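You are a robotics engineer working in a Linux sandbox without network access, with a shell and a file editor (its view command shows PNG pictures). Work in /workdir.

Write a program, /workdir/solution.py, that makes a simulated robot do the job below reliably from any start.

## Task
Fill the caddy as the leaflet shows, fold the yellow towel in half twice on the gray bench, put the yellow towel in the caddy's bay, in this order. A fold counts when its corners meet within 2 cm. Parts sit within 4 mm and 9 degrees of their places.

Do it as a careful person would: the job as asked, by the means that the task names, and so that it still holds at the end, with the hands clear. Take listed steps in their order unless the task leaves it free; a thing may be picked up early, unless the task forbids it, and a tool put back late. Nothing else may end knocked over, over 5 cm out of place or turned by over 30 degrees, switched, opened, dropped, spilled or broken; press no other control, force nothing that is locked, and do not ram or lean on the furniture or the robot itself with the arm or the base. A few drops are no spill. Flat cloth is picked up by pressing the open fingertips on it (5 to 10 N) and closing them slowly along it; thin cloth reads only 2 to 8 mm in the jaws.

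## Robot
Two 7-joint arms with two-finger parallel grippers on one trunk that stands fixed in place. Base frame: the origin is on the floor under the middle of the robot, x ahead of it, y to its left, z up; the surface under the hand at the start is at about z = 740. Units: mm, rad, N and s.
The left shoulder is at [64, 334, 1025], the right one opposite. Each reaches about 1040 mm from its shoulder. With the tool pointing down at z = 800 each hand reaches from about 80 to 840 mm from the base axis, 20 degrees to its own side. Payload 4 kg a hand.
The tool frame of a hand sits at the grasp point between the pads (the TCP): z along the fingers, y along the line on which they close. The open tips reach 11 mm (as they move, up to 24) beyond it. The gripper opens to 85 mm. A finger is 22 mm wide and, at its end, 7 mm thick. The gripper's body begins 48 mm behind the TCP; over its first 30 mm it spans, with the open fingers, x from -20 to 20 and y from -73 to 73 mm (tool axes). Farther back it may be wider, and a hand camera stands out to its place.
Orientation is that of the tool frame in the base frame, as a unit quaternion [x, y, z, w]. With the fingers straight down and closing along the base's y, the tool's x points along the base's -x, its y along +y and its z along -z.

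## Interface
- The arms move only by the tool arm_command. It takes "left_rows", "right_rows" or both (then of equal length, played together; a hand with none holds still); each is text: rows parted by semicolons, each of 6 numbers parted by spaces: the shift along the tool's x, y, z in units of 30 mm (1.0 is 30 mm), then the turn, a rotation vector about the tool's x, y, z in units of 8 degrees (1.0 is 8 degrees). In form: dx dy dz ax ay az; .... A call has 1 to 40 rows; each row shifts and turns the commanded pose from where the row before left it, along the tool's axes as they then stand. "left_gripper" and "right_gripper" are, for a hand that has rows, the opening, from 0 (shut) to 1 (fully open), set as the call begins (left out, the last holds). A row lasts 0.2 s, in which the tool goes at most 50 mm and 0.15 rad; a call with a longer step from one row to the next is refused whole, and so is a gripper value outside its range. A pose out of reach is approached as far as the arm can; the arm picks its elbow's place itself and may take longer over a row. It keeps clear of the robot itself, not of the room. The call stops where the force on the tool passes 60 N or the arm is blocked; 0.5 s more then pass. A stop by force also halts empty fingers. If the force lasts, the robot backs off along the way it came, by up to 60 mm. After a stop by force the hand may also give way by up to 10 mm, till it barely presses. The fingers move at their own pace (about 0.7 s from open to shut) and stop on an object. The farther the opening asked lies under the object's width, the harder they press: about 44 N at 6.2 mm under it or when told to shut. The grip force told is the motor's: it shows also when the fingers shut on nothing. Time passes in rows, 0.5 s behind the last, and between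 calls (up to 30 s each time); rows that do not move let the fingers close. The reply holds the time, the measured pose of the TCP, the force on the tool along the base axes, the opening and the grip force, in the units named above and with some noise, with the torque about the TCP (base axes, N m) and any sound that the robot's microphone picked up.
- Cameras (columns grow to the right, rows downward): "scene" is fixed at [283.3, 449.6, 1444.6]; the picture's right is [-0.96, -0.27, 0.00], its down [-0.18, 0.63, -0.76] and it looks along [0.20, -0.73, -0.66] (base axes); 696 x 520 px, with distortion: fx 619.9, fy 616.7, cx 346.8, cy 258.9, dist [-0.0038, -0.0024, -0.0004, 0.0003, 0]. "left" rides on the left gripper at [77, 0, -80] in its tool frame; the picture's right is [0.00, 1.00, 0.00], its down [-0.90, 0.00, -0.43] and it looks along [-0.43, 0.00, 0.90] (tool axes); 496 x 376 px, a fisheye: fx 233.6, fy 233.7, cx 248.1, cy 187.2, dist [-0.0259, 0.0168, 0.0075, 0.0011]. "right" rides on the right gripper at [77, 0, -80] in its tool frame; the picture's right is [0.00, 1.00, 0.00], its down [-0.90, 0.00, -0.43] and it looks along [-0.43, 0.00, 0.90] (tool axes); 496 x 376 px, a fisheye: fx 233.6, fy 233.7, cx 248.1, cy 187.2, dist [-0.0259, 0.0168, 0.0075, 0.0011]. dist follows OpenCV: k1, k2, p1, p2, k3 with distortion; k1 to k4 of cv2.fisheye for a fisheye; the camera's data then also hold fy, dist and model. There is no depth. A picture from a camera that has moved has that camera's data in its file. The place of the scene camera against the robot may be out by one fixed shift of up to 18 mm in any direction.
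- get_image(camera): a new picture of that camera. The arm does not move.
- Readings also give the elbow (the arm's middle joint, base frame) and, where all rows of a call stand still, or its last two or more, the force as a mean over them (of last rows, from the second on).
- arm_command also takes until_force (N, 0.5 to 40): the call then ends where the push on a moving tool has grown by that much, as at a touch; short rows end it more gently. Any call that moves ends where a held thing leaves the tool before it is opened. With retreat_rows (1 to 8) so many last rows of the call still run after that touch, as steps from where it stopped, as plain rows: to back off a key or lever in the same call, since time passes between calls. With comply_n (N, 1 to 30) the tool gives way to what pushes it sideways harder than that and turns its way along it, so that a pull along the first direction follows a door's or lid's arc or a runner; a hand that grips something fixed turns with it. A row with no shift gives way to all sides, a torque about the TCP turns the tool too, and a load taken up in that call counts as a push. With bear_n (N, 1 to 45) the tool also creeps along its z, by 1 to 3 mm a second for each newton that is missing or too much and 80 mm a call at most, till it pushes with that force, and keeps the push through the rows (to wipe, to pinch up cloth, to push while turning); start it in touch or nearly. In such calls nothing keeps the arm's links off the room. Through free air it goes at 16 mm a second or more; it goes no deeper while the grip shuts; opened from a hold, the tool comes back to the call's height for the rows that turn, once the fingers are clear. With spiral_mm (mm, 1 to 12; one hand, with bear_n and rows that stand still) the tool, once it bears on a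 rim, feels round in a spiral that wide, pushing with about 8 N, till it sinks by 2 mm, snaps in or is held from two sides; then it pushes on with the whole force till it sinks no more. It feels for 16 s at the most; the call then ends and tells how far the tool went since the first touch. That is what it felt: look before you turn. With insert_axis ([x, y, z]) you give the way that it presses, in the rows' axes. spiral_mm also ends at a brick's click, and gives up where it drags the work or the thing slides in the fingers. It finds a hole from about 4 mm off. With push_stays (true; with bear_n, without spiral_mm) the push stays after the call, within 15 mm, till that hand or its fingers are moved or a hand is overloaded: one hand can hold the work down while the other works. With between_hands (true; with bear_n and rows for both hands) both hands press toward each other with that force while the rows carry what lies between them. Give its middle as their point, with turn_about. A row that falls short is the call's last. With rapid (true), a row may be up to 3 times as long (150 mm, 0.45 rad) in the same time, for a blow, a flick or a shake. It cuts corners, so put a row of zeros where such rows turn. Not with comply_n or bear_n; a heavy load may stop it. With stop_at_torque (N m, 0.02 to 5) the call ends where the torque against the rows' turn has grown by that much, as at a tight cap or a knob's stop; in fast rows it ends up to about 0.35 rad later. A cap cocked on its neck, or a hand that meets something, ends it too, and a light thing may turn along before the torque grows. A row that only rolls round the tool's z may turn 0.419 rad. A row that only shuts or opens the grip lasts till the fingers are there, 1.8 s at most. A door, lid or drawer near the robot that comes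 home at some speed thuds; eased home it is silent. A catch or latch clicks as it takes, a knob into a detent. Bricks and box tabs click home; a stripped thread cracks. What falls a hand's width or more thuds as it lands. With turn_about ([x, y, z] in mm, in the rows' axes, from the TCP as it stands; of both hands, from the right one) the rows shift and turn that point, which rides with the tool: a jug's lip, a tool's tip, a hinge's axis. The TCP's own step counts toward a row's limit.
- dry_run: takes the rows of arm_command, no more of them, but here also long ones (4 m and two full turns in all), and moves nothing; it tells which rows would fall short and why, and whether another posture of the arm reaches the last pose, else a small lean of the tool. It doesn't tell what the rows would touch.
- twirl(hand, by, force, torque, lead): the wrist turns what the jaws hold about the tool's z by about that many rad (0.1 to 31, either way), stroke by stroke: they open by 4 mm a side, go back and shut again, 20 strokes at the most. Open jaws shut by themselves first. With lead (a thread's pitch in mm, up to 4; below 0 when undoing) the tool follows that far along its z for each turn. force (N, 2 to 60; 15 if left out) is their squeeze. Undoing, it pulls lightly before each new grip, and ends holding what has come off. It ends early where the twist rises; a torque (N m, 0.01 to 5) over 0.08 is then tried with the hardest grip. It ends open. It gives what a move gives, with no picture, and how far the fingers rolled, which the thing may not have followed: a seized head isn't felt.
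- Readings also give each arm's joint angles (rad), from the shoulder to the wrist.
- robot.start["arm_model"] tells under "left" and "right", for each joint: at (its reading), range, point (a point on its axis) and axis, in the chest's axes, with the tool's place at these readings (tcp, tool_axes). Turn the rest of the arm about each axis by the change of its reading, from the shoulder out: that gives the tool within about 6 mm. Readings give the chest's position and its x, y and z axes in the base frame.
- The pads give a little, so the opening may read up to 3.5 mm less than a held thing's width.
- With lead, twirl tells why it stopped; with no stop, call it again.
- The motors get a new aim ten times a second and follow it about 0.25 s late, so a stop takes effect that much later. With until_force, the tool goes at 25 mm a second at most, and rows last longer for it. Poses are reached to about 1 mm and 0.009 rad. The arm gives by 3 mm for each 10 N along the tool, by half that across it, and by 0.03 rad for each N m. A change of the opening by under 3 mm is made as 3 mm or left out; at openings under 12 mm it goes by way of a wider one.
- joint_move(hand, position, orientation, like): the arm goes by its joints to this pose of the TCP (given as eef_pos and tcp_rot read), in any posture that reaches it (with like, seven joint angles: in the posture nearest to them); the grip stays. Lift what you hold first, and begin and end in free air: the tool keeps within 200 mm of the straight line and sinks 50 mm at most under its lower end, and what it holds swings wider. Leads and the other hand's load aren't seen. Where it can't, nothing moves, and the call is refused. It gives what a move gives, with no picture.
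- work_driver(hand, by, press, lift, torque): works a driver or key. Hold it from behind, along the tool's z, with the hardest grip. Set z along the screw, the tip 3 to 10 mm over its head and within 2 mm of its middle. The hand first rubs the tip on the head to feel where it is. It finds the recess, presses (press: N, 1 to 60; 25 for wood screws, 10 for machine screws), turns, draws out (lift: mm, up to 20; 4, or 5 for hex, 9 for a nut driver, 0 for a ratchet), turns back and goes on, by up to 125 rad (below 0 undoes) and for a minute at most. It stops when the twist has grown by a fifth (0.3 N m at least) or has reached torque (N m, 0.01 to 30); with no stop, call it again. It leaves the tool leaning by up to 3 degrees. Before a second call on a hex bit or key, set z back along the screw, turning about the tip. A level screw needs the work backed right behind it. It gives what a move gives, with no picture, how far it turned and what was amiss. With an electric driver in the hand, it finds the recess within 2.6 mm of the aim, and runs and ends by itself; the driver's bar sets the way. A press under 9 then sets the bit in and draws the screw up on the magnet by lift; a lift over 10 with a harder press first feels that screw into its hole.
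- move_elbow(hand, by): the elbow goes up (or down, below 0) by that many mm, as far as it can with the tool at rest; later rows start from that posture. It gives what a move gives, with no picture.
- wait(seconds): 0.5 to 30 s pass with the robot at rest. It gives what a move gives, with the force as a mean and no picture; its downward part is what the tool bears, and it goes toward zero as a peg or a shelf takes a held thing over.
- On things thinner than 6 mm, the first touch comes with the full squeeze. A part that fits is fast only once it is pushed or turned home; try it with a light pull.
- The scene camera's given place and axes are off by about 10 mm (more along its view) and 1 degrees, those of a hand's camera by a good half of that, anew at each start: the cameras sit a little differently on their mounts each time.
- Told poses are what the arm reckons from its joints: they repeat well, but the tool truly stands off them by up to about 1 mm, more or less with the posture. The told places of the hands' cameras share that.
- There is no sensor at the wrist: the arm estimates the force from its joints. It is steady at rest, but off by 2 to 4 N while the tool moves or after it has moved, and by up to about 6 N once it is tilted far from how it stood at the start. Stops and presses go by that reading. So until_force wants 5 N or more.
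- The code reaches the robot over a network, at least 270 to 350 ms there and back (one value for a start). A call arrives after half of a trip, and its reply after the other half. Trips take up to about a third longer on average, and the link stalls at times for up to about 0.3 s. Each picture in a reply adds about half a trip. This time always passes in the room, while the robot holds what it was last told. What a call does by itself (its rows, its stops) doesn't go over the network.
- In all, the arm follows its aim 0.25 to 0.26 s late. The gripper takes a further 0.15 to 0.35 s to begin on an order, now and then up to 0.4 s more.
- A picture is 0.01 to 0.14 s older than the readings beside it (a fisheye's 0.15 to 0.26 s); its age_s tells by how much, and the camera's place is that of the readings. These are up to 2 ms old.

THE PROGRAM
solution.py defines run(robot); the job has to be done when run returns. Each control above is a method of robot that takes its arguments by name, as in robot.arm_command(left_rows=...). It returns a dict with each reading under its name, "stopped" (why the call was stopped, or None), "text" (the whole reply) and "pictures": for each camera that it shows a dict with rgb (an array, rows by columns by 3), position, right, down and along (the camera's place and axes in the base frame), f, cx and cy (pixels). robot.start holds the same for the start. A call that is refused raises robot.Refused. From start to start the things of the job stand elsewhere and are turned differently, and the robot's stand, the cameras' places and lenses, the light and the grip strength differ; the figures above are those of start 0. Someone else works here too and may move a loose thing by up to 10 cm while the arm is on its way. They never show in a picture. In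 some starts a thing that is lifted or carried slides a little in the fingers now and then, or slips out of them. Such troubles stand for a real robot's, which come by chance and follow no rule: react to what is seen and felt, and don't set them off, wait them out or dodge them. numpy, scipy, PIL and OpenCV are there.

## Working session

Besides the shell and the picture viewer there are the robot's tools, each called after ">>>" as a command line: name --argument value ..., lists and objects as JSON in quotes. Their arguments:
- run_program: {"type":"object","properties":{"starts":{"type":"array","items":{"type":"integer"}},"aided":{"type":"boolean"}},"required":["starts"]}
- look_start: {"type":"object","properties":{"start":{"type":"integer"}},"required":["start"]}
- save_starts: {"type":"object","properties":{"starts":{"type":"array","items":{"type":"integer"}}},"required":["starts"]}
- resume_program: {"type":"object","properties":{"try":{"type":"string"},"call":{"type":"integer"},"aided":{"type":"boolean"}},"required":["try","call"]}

Start 0 reads:
time: 0.0
left_eef_pos: [376.1, 1.4, 1050.7]
left_tcp_rot: [-0.001, 1.0, 0.001, -0.001]
left_wrist_force: [0.0, 0.0, 0.0]
left_moment: [0.0, 0.0, 0.0]
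left_width: 85.1
left_finger_force: 0.0
left_joint angles: [0.831, 0.358, 0.044, 1.401, -0.016, 1.386, 2.353]
left_elbow: [163.1, 224.9, 1418.9]
right_eef_pos: [489.9, -552.6, 1024.1]
right_tcp_rot: [0.0, 1.0, 0.0, 0.0]
right_wrist_force: [0.0, 0.0, 0.0]
right_moment: [0.0, 0.0, 0.0]
right_width: 85.1
right_finger_force: 0.0
right_joint angles: [-0.044, 0.49, 0.71, 1.384, -0.318, 1.382, -2.386]
right_elbow: [260.9, -346.0, 1394.3]
chest position: [0.0, -0.0, 1024.7]
chest axes: [[1.0, 0.0, 0.0], [0.0, 1.0, 0.0], [0.0, 0.0, 1.0]]
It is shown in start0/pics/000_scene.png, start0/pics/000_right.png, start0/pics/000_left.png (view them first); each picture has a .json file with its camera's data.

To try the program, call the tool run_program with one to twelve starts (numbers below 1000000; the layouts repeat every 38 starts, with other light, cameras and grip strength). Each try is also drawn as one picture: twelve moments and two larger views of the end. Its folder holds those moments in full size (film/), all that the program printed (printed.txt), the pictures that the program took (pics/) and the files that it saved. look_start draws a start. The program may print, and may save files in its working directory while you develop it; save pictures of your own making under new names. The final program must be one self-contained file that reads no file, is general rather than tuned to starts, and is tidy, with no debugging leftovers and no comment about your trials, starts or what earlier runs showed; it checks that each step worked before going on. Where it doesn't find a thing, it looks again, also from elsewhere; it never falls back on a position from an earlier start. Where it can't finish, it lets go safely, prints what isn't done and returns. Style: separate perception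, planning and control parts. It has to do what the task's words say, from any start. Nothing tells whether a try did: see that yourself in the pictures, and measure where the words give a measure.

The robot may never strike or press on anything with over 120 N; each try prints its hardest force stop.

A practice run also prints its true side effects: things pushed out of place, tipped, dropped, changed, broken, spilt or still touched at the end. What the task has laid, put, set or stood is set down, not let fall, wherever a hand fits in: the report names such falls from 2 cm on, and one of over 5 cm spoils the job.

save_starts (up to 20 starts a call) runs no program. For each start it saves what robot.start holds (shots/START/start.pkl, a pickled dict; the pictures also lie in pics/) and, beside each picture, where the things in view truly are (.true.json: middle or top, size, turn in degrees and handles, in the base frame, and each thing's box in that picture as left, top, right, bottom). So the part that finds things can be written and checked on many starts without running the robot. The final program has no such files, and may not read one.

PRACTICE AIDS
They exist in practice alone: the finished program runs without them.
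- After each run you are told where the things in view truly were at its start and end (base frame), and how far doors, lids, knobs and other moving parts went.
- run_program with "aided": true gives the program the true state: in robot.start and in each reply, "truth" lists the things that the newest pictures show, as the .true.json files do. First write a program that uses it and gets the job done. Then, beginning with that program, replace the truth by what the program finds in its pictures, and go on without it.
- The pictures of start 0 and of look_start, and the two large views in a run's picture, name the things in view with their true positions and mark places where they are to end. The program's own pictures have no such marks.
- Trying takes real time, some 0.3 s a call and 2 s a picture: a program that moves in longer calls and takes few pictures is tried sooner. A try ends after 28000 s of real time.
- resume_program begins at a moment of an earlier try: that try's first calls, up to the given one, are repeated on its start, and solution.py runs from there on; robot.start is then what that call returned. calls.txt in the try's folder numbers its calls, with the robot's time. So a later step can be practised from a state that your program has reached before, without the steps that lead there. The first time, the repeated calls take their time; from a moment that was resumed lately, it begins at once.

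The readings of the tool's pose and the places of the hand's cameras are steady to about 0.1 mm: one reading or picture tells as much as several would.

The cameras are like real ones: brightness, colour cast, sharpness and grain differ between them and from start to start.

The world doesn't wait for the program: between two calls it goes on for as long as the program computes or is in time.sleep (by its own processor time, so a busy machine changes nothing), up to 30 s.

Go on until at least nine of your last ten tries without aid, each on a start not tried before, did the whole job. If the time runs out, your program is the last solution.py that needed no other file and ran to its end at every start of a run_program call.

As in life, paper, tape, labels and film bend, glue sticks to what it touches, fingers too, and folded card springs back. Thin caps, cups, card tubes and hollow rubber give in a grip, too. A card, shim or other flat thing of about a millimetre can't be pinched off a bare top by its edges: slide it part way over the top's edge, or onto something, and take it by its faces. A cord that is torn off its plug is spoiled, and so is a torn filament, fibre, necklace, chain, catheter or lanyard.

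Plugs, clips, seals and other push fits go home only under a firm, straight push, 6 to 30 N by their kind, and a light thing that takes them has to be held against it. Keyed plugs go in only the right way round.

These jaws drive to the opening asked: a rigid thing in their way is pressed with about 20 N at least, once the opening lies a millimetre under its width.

```bash
cd /workdir; ls -laR . | head -60; for f in start0/pics/*.json; do echo $f; cat $f; echo; done; nproc; free -g; python3 -c "import numpy, scipy, cv2, PIL; print(numpy.__version__, scipy.__version__, cv2.__version__, PIL.__version__)"
```

```text
.:
total 16
drwxr-xr-x  4 agent agent 4096 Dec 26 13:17 .
drwxr-xr-x 22 root  root  4096 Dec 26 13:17 ..
drwxr-xr-x  2 agent agent 4096 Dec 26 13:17 pics
drwxr-xr-x  3 agent agent 4096 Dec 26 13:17 start0

./pics:
total 8
drwxr-xr-x 2 agent agent 4096 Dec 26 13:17 .
drwxr-xr-x 4 agent agent 4096 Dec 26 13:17 ..

./start0:
total 12
drwxr-xr-x 3 agent agent 4096 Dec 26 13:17 .
drwxr-xr-x 4 agent agent 4096 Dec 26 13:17 ..
drwxr-xr-x 2 agent agent 4096 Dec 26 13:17 pics

./start0/pics:
total 1080
drwxr-xr-x 2 agent agent   4096 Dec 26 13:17 .
drwxr-xr-x 3 agent agent   4096 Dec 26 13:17 ..
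-rw-r--r-- 1 agent agent    263 Jan  1  1970 000_left.json
-rw-r--r-- 1 agent agent 271837 Jan  1  1970 000_left.png
-rw-r--r-- 1 agent agent    271 Jan  1  1970 000_right.json
-rw-r--r-- 1 agent agent 271199 Jan  1  1970 000_right.png
-rw-r--r-- 1 agent agent    277 Jan  1  1970 000_scene.json
-rw-r--r-- 1 agent agent 533096 Jan  1  1970 000_scene.png
start0/pics/000_left.json
{"position": [298.9, 1.0, 1130.3], "right": [0.0, 1.0, 0.001], "down": [0.9033, -0.0005, 0.4289], "along": [0.4289, 0.0008, -0.9033], "f": 233.6, "cx": 248.1, "cy": 187.2, "fy": 233.7, "dist": [-0.0259, 0.0168, 0.0075, 0.0011], "model": "fisheye", "age_s": 0.233}
start0/pics/000_right.json
{"position": [413.3, -552.3, 1104.4], "right": [0.001, 1.0, -0.0004], "down": [0.9026, -0.0007, 0.4305], "along": [0.4305, -0.0007, -0.9026], "f": 233.6, "cx": 248.1, "cy": 187.2, "fy": 233.7, "dist": [-0.0259, 0.0168, 0.0075, 0.0011], "model": "fisheye", "age_s": 0.198}
start0/pics/000_scene.json
{"position": [283.3, 449.6, 1444.6], "right": [-0.9635, -0.2679, 0.0], "down": [-0.1755, 0.6312, -0.7555], "along": [0.2024, -0.7279, -0.6551], "f": 619.9, "cx": 346.8, "cy": 258.9, "fy": 616.7, "dist": [-0.0038, -0.0024, -0.0004, 0.0003, 0], "model": "radial", "age_s": 0.074}
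2
               total        used        free      shared  buff/cache   available
Mem:               3           0           3           0           0           3
Swap:              0           0           0
2.3.5 1.16.1 4.12.0 12.3.0
```

View /workdir/start0/pics/000_scene.png

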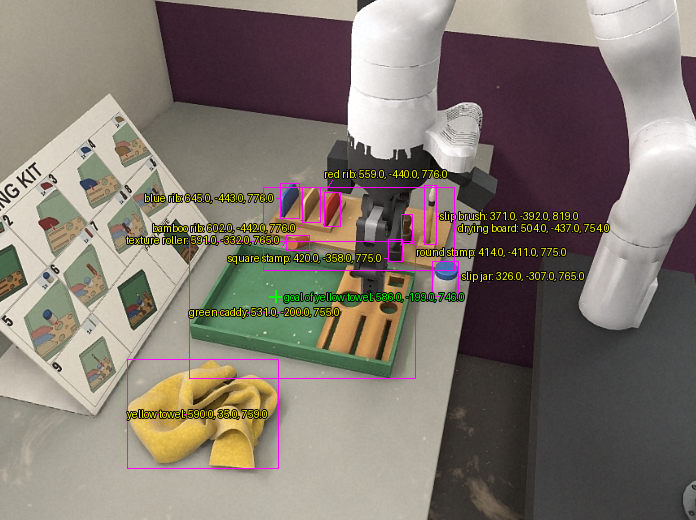

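View /workdir/start0/pics/000_right.png

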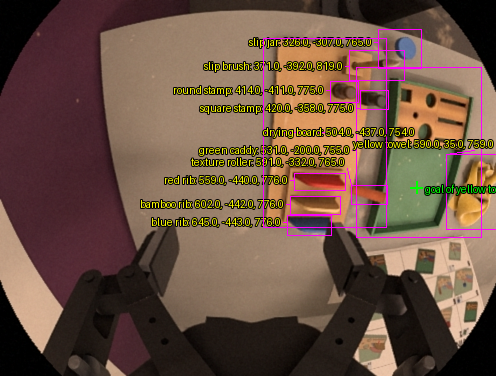

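View /workdir/start0/pics/000_left.png

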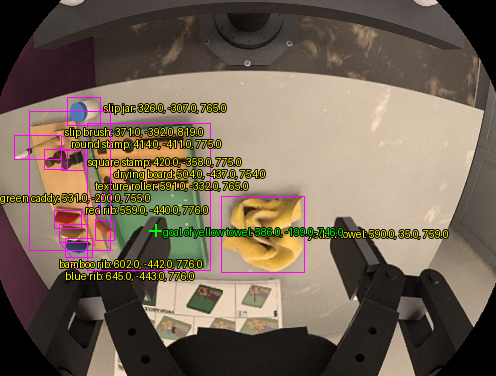

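>>> save_starts --starts '[0,1,2,3,4,5,6,7,8,9,10,11,12,13,14,15,16,17,18,19]'

```text
shots/0: start.pkl, pics/000_scene.true.json, pics/000_right.true.json, pics/000_left.true.json
shots/1: start.pkl, pics/000_scene.true.json, pics/000_right.true.json, pics/000_left.true.json
shots/2: start.pkl, pics/000_scene.true.json, pics/000_right.true.json, pics/000_left.true.json
shots/3: start.pkl, pics/000_scene.true.json, pics/000_right.true.json, pics/000_left.true.json
shots/4: start.pkl, pics/000_scene.true.json, pics/000_right.true.json, pics/000_left.true.json
shots/5: start.pkl, pics/000_scene.true.json, pics/000_right.true.json, pics/000_left.true.json
shots/6: start.pkl, pics/000_scene.true.json, pics/000_right.true.json, pics/000_left.true.json
shots/7: start.pkl, pics/000_scene.true.json, pics/000_right.true.json, pics/000_left.true.json
shots/8: start.pkl, pics/000_scene.true.json, pics/000_right.true.json, pics/000_left.true.json
shots/9: start.pkl, pics/000_scene.true.json, pics/000_right.true.json, pics/000_left.true.json
shots/10: start.pkl, pics/000_scene.true.json, pics/000_right.true.json, pics/000_left.true.json
shots/11: start.pkl, pics/000_scene.true.json, pics/000_right.true.json, pics/000_left.true.json
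shots/12: start.pkl, pics/000_scene.true.json, pics/000_right.true.json, pics/000_left.true.json
shots/13: start.pkl, pics/000_scene.true.json, pics/000_right.true.json, pics/000_left.true.json
shots/14: start.pkl, pics/000_scene.true.json, pics/000_right.true.json, pics/000_left.true.json
shots/15: start.pkl, pics/000_scene.true.json, pics/000_right.true.json, pics/000_left.true.json
shots/16: start.pkl, pics/000_scene.true.json, pics/000_right.true.json, pics/000_left.true.json
shots/17: start.pkl, pics/000_scene.true.json, pics/000_right.true.json, pics/000_left.true.json
shots/18: start.pkl, pics/000_scene.true.json, pics/000_right.true.json, pics/000_left.true.json
shots/19: start.pkl, pics/000_scene.true.json, pics/000_right.true.json, pics/000_left.true.json
```

```bash
cd /workdir; find . -type f | head -30; cat shots/0/pics/*.true.json 2>/dev/null | head -100
```

```text
./shots/3/start.pkl
./shots/3/pics/000_scene.png
./shots/3/pics/000_left.json
./shots/3/pics/000_left.png
./shots/3/pics/000_scene.json
./shots/3/pics/000_scene.true.json
./shots/3/pics/000_right.true.json
./shots/3/pics/000_right.png
./shots/3/pics/000_left.true.json
./shots/3/pics/000_right.json
./shots/8/start.pkl
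./shots/8/pics/000_scene.png
./shots/8/pics/000_left.json
./shots/8/pics/000_left.png
./shots/8/pics/000_scene.json
./shots/8/pics/000_scene.true.json
./shots/8/pics/000_right.true.json
./shots/8/pics/000_right.png
./shots/8/pics/000_left.true.json
./shots/8/pics/000_right.json
./shots/5/start.pkl
./shots/5/pics/000_scene.png
./shots/5/pics/000_left.json
./shots/5/pics/000_left.png
./shots/5/pics/000_scene.json
./shots/5/pics/000_scene.true.json
./shots/5/pics/000_right.true.json
./shots/5/pics/000_right.png
./shots/5/pics/000_left.true.json
./shots/5/pics/000_right.json
{"time_s": 0.0, "things": [{"name": "green caddy", "centre": [531.0, -200.0, 755.0], "size": [212.0, 312.0, 30.0], "yaw": -89.0, "tilt": 0, "foot_top_z": [740.0, 770.0], "box": [87, 123, 210, 270]}, {"name": "bamboo rib", "centre": [602.0, -442.0, 776.0], "size": [80.0, 6.0, 55.0], "yaw": -92.0, "tilt": 0, "foot_top_z": [749.0, 804.0], "box": [59, 224, 87, 242]}, {"name": "blue rib", "centre": [645.0, -443.0, 776.0], "size": [80.0, 6.0, 55.0], "yaw": -92.0, "tilt": 0, "foot_top_z": [749.0, 804.0], "box": [65, 238, 92, 257]}, {"name": "red rib", "centre": [559.0, -440.0, 776.0], "size": [80.0, 6.0, 55.0], "yaw": -92.0, "tilt": 0, "foot_top_z": [749.0, 804.0], "box": [54, 210, 81, 228]}, {"name": "slip jar", "centre": [326.0, -307.0, 765.0], "size": [37.0, 37.0, 50.0], "yaw": -103.0, "tilt": 0, "foot_top_z": [740.0, 790.0], "box": [67, 97, 100, 125]}, {"name": "texture roller", "centre": [591.0, -332.0, 765.0], "size": [20.0, 20.0, 66.0], "yaw": 53.0, "tilt": 59, "foot_top_z": [737.0, 793.0], "box": [95, 220, 114, 240]}, {"name": "round stamp", "centre": [414.0, -411.0, 775.0], "size": [26.0, 26.0, 52.0], "yaw": -64.0, "tilt": 0, "foot_top_z": [749.0, 801.0], "box": [44, 149, 67, 169]}, {"name": "square stamp",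 "centre": [420.0, -358.0, 775.0], "size": [22.0, 22.0, 52.0], "yaw": -173.0, "tilt": 0, "foot_top_z": [749.0, 801.0], "box": [61, 150, 84, 170]}, {"name": "slip brush", "centre": [371.0, -392.0, 819.0], "size": [12.0, 12.0, 140.0], "yaw": -92.0, "tilt": 0, "foot_top_z": [749.0, 889.0], "box": [14, 135, 61, 159]}, {"name": "yellow towel", "centre": [590.0, 35.0, 759.0], "corners": [[517.0, -13.0, 764.0], [636.0, -60.0, 741.0], [706.0, 59.0, 741.0], [504.0, 102.0, 760.0]], "top_z": 795.0, "own_corners": [[549.0, 31.0, 741.0], [504.0, 102.0, 760.0], [660.0, 35.0, 741.0], [636.0, -60.0, 741.0]], "lies_open": 0.27, "box": [221, 196, 304, 272]}, {"name": "gray bench", "top": [685.0, -120.0, 740.0], "size": [1380.0, 780.0], "yaw": -90.0}, {"name": "caddy's bay", "top": [586.0, -199.0, 746.0], "size": [198.0, 188.0], "yaw": -89.0}, {"name": "drying board", "centre": [504.0, -437.0, 754.0], "size": [160.0, 330.0, 29.0], "yaw": -92.0, "tilt": 0, "foot_top_z": [740.0, 769.0], "box": [29, 111, 110, 250]}]}{"time_s": 0.0, "things": [{"name": "green caddy", "centre": [531.0, -200.0, 755.0], "size": [212.0, 312.0, 30.0], "yaw": -89.0, "tilt": 0, "foot_top_z": [740.0, 770.0], "box": [356, 67, 481, 237]}, {"name": "bamboo rib", "centre": [602.0, -442.0, 776.0], "size": [80.0, 6.0, 55.0], "yaw": -92.0, "tilt": 0, "foot_top_z": [749.0, 804.0], "box": [290, 196, 340, 214]}, {"name": "blue rib", "centre": [645.0, -443.0, 776.0], "size": [80.0, 6.0, 55.0], "yaw": -92.0, "tilt": 0, "foot_top_z": [749.0, 804.0], "box": [287, 215, 331, 235]}, {"name": "red rib", "centre": [559.0, -440.0, 776.0], "size": [80.0, 6.0, 55.0], "yaw": -92.0, "tilt": 0, "foot_top_z": [749.0, 804.0], "box": [294, 173, 345, 190]}, {"name": "slip jar", "centre": [326.0, -307.0, 765.0], "size": [37.0, 37.0, 50.0], "yaw":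 -103.0, "tilt": 0, "foot_top_z": [740.0, 790.0], "box": [378, 29, 421, 68]}, {"name": "texture roller", "centre": [591.0, -332.0, 765.0], "size": [20.0, 20.0, 66.0], "yaw": 53.0, "tilt": 59, "foot_top_z": [737.0, 793.0], "box": [351, 185, 387, 204]}, {"name": "round stamp", "centre": [414.0, -411.0, 775.0], "size": [26.0, 26.0, 52.0], "yaw": -64.0, "tilt": 0, "foot_top_z": [749.0, 801.0], "box": [330, 81, 358, 102]}, {"name": "square stamp", "centre": [420.0, -358.0, 775.0], "size": [22.0, 22.0, 52.0], "yaw": -173.0, "tilt": 0, "foot_top_z": [749.0, 801.0], "box": [360, 90, 388, 109]}, {"name": "slip brush", "centre": [371.0, -392.0, 819.0], "size": [12.0, 12.0, 140.0], "yaw": -92.0, "tilt": 0, "foot_top_z": [749.0, 889.0], "box": [349, 50, 404, 80]}, {"name": "yellow towel", "centre": [590.0, 35.0, 759.0], "corners": [[517.0, -13.0, 764.0], [636.0, -60.0, 741.0], [706.0, 59.0, 741.0], [504.0, 102.0, 760.0]], "top_z": 795.0, "own_corners": [[549.0, 31.0, 741.0], [504.0, 102.0, 760.0], [660.0, 35.0, 741.0], [636.0, -60.0, 741.0]], "lies_open": 0.27, "box": [446, 154, 502, 229]}, {"name": "gray bench", "top": [685.0, -120.0, 740.0], "size": [1380.0, 780.0], "yaw": -90.0}, {"name": "caddy's bay", "top": [586.0, -199.0, 746.0], "size": [198.0, 188.0], "yaw": -89.0}, {"name": "drying board", "centre": [504.0, -437.0, 754.0], "size": [160.0, 330.0, 29.0], "yaw": -92.0, "tilt": 0, "foot_top_z": [740.0, 769.0], "box": [263, 38, 386, 227]}]}{"time_s": 0.0, "things": [{"name": "green caddy", "centre": [531.0, -200.0, 755.0], "size": [212.0, 312.0, 30.0], "yaw": -89.0, "tilt": 0, "foot_top_z": [740.0, 770.0], "box": [189, 241, 415, 378]}, {"name": "bamboo rib", "centre": [602.0, -442.0, 776.0], "size": [80.0, 6.0, 55.0], "yaw": -92.0, "tilt": 0, "foot_top_z": [749.0, 804.0], "box":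 [302, 187, 320, 222]}, {"name": "blue rib", "centre": [645.0, -443.0, 776.0], "size": [80.0, 6.0, 55.0], "yaw": -92.0, "tilt": 0, "foot_top_z": [749.0, 804.0], "box": [280, 183, 299, 218]}, {"name": "red rib", "centre": [559.0, -440.0, 776.0], "size": [80.0, 6.0, 55.0], "yaw": -92.0, "tilt": 0, "foot_top_z": [749.0, 804.0], "box": [324, 192, 340, 226]}, {"name": "slip jar", "centre": [326.0, -307.0, 765.0], "size": [37.0, 37.0, 50.0], "yaw": -103.0, "tilt": 0, "foot_top_z": [740.0, 790.0], "box": [432, 261, 458, 296]}, {"name": "texture roller", "centre": [591.0, -332.0, 765.0], "size": [20.0, 20.0, 66.0], "yaw": 53.0, "tilt": 59, "foot_top_z": [737.0, 793.0], "box": [286, 235, 309, 250]}, {"name": "round stamp", "centre": [414.0, -411.0, 775.0], "size": [26.0, 26.0, 52.0], "yaw": -64.0, "tilt": 0, "foot_top_z": [749.0, 801.0], "box": [401, 214, 412, 243]}, {"name": "square stamp", "centre": [420.0, -358.0, 775.0], "size": [22.0, 22.0, 52.0], "yaw": -173.0, "tilt": 0, "foot_top_z": [749.0, 801.0], "box": [388, 239, 402, 261]}, {"name": "slip brush", "centre": [371.0, -392.0, 819.0], "size": [12.0, 12.0, 140.0], "yaw": -92.0, "tilt": 0, "foot_top_z": [749.0, 889.0], "box": [424, 185, 436, 244]}, {"name": "yellow towel", "centre": [590.0, 35.0, 759.0], "corners": [[517.0, -13.0, 764.0], [636.0, -60.0, 741.0], [706.0, 59.0, 741.0], [504.0, 102.0, 760.0]], "top_z": 795.0, "own_corners": [[549.0, 31.0, 741.0], [504.0, 102.0, 760.0], [660.0, 35.0, 741.0], [636.0, -60.0, 741.0]], "lies_open": 0.27, "box": [127, 359, 278, 468]}, {"name": "gray bench", "top": [685.0, -120.0, 740.0], "size": [1380.0, 780.0], "yaw": -90.0}, {"name": "caddy's bay", "top": [586.0, -199.0, 746.0], "size": [198.0, 188.0], "yaw": -89.0}, {"name": "drying board", "centre": [504.0, -437.0, 754.0], "size":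 [160.0, 330.0, 29.0], "yaw": -92.0, "tilt": 0, "foot_top_z": [740.0, 769.0], "box": [263, 187, 454, 270]}]}
```

>>> save_starts --starts '[20,21,22,23,24,25,26,27,28,29,30,31,32,33,34,35,36,37,38,39]'

```text
shots/20: start.pkl, pics/000_scene.true.json, pics/000_right.true.json, pics/000_left.true.json
shots/21: start.pkl, pics/000_scene.true.json, pics/000_right.true.json, pics/000_left.true.json
shots/22: start.pkl, pics/000_scene.true.json, pics/000_right.true.json, pics/000_left.true.json
shots/23: start.pkl, pics/000_scene.true.json, pics/000_right.true.json, pics/000_left.true.json
shots/24: start.pkl, pics/000_scene.true.json, pics/000_right.true.json, pics/000_left.true.json
shots/25: start.pkl, pics/000_scene.true.json, pics/000_right.true.json, pics/000_left.true.json
shots/26: start.pkl, pics/000_scene.true.json, pics/000_right.true.json, pics/000_left.true.json
shots/27: start.pkl, pics/000_scene.true.json, pics/000_right.true.json, pics/000_left.true.json
shots/28: start.pkl, pics/000_scene.true.json, pics/000_right.true.json, pics/000_left.true.json
shots/29: start.pkl, pics/000_scene.true.json, pics/000_right.true.json, pics/000_left.true.json
shots/30: start.pkl, pics/000_scene.true.json, pics/000_right.true.json, pics/000_left.true.json
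shots/31: start.pkl, pics/000_scene.true.json, pics/000_right.true.json, pics/000_left.true.json
shots/32: start.pkl, pics/000_scene.true.json, pics/000_right.true.json, pics/000_left.true.json
shots/33: start.pkl, pics/000_scene.true.json, pics/000_right.true.json, pics/000_left.true.json
shots/34: start.pkl, pics/000_scene.true.json, pics/000_right.true.json, pics/000_left.true.json
shots/35: start.pkl, pics/000_scene.true.json, pics/000_right.true.json, pics/000_left.true.json
shots/36: start.pkl, pics/000_scene.true.json, pics/000_right.true.json, pics/000_left.true.json
shots/37: start.pkl, pics/000_scene.true.json, pics/000_right.true.json, pics/000_left.true.json
shots/38: start.pkl, pics/000_scene.true.json, pics/000_right.true.json, pics/000_left.true.json
shots/39: start.pkl, pics/000_scene.true.json, pics/000_right.true.json, pics/000_left.true.json
```

```bash
cd /workdir; mkdir -p tmp; cat > montage.py <<'E'
import sys, cv2, numpy as np
def montage(files, out, cols=3, scale=1.0, labels=None):
    ims=[cv2.imread(f) if isinstance(f,str) else f for f in files]
    ims=[cv2.resize(i,None,fx=scale,fy=scale,interpolation=cv2.INTER_AREA if scale<1 else cv2.INTER_CUBIC) for i in ims]
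    h=max(i.shape[0] for i in ims); w=max(i.shape[1] for i in ims)
    rows=(len(ims)+cols-1)//cols
    M=np.zeros((rows*h,cols*w,3),np.uint8)
    for k,i in enumerate(ims):
        r,c=divmod(k,cols); M[r*h:r*h+i.shape[0],c*w:c*w+i.shape[1]]=i
        if labels: cv2.putText(M,str(labels[k]),(c*w+4,r*h+18),cv2.FONT_HERSHEY_SIMPLEX,0.6,(0,255,255),2)
    cv2.imwrite(out,M)
if __name__=="__main__":
    montage(sys.argv[4:],sys.argv[1],int(sys.argv[2]),float(sys.argv[3]),[f.split('/')[-1][:-4] for f in sys.argv[4:]])
E
python3 -c "
from montage import *
montage([f'shots/{i}/pics/000_scene.png' for i in range(0,9)],'tmp/m.png',3,0.9,list(range(9)))
"
python3 - <<'E'
import pickle
d=pickle.load(open('/workdir/shots/0/start.pkl','rb'))
for k,v in d.items():
    if k!='pictures': print(k,':',v)
    else:
        for c,p in v.items(): print(c,{a:(b if a!='rgb' else b.shape) for a,b in p.items()})
E
```

```text
stopped : None
text : time: 0.0
left_eef_pos: [376.1, 1.4, 1050.7]
left_tcp_rot: [-0.001, 1.0, 0.001, -0.001]
left_wrist_force: [0.0, 0.0, 0.0]
left_moment: [0.0, 0.0, 0.0]
left_width: 85.1
left_finger_force: 0.0
left_joint angles: [0.831, 0.358, 0.044, 1.401, -0.016, 1.386, 2.353]
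left_elbow: [163.1, 224.9, 1418.9]
right_eef_pos: [489.9, -552.6, 1024.1]
right_tcp_rot: [0.0, 1.0, 0.0, 0.0]
right_wrist_force: [0.0, 0.0, 0.0]
right_moment: [0.0, 0.0, 0.0]
right_width: 85.1
right_finger_force: 0.0
right_joint angles: [-0.044, 0.49, 0.71, 1.384, -0.318, 1.382, -2.386]
right_elbow: [260.9, -346.0, 1394.3]
chest position: [0.0, -0.0, 1024.7]
chest axes: [[1.0, 0.0, 0.0], [0.0, 1.0, 0.0], [0.0, 0.0, 1.0]]
time : 0.0
left_eef_pos : [376.1, 1.4, 1050.7]
left_tcp_rot : [-0.001, 1.0, 0.001, -0.001]
left_wrist_force : [0.0, 0.0, 0.0]
left_moment : [0.0, 0.0, 0.0]
left_width : 85.1
left_finger_force : 0.0
left_joint angles : [0.831, 0.358, 0.044, 1.401, -0.016, 1.386, 2.353]
left_elbow : [163.1, 224.9, 1418.9]
right_eef_pos : [489.9, -552.6, 1024.1]
right_tcp_rot : [0.0, 1.0, 0.0, 0.0]
right_wrist_force : [0.0, 0.0, 0.0]
right_moment : [0.0, 0.0, 0.0]
right_width : 85.1
right_finger_force : 0.0
right_joint angles : [-0.044, 0.49, 0.71, 1.384, -0.318, 1.382, -2.386]
right_elbow : [260.9, -346.0, 1394.3]
chest position : [0.0, -0.0, 1024.7]
chest axes : [[1.0, 0.0, 0.0], [0.0, 1.0, 0.0], [0.0, 0.0, 1.0]]
scene {'position': array([ 283.3,  449.6, 1444.6]), 'right': array([-0.9635, -0.2679,  0.    ]), 'down': array([-0.1755,  0.6312, -0.7555]), 'along': array([ 0.2024, -0.7279, -0.6551]), 'f': 619.9, 'cx': 346.8, 'cy': 258.9, 'fy': 616.7, 'dist': array([-0.0038, -0.0024, -0.0004,  0.0003,  0.    ]), 'model': 'radial', 'age_s': 0.074, 'rgb': (520, 696, 3)}
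right {'position': array([ 413.3, -552.3, 1104.4]), 'right': array([ 1.e-03,  1.e+00, -4.e-04]), 'down': array([ 9.026e-01, -7.000e-04,  4.305e-01]), 'along': array([ 4.305e-01, -7.000e-04, -9.026e-01]), 'f': 233.6, 'cx': 248.1, 'cy': 187.2, 'fy': 233.7, 'dist': array([-0.0259,  0.0168,  0.0075,  0.0011]), 'model': 'fisheye', 'age_s': 0.198, 'rgb': (376, 496, 3)}
left {'position': array([2.9890e+02, 1.0000e+00, 1.1303e+03]), 'right': array([0.   , 1.   , 0.001]), 'down': array([ 9.033e-01, -5.000e-04,  4.289e-01]), 'along': array([ 4.289e-01,  8.000e-04, -9.033e-01]), 'f': 233.6, 'cx': 248.1, 'cy': 187.2, 'fy': 233.7, 'dist': array([-0.0259,  0.0168,  0.0075,  0.0011]), 'model': 'fisheye', 'age_s': 0.233, 'rgb': (376, 496, 3)}
arm_model : {'left': {'at': [0.8306, 0.35762, 0.04276, 1.40063, -0.01553, 1.38579, 2.35305], 'range': [[-3.05433, 3.05433], [-2.19911, 2.19911], [-3.05433, 3.05433], [0.03491, 2.53073], [-3.05433, 3.05433], [-2.04204, 2.04204], [-3.05433, 3.05433]], 'point': [[60.0, 330.0, -128.4], [64.0, 333.6, 0.0], [118.3, 283.5, 197.1], [163.5, 224.7, 394.0], [303.4, 75.1, 355.2], [376.7, 1.2, 335.5], [376.3, 1.3, 168.0]], 'axis': [[0.0, 0.0, -1.0], [0.7384, 0.6744, 0.0], [0.2361, -0.2585, 0.9367], [0.7107, 0.7034, 0.015], [0.6931, -0.6964, -0.1861], [0.7087, 0.7055, -0.0002], [-0.0017, 0.0014, -1.0]], 'slides': [False, False, False, False, False, False, False], 'tcp': [376.1, 1.5, 26.0], 'tool_axes': [[-1.0, -0.0009, 0.0017], [-0.0009, 1.0, 0.0014], [-0.0017, 0.0014, -1.0]]}, 'right': {'at': [-0.04433, 0.48956, 0.71087, 1.3844, -0.31817, 1.38248, -2.38639], 'range': [[-3.05433, 3.05433], [-2.19911, 2.19911], [-3.05433, 3.05433], [0.03491, 2.53073], [-3.05433, 3.05433], [-2.04204, 2.04204], [-3.05433, 3.05433]], 'point': [[60.0, -330.0, -128.4], [59.8, -335.4,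 0.0], [158.3, -346.1, 185.7], [261.1, -345.8, 369.4], [414.0, -481.6, 328.5], [489.9, -552.8, 308.7], [490.1, -552.7, 141.3]], 'axis': [[0.0, 0.0, 1.0], [0.0442, 0.999, 0.0], [-0.4699, 0.0208, -0.8825], [0.6088, 0.7316, -0.3069], [-0.7152, 0.6735, 0.1867], [0.6856, 0.7279, 0.0004], [-0.0007, 0.0001, 1.0]], 'slides': [False, False, False, False, False, False, False], 'tcp': [490.2, -552.7, -0.8], 'tool_axes': [[-1.0, 0.0003, -0.0007], [0.0003, 1.0, -0.0001], [0.0007, -0.0001, -1.0]]}}
```

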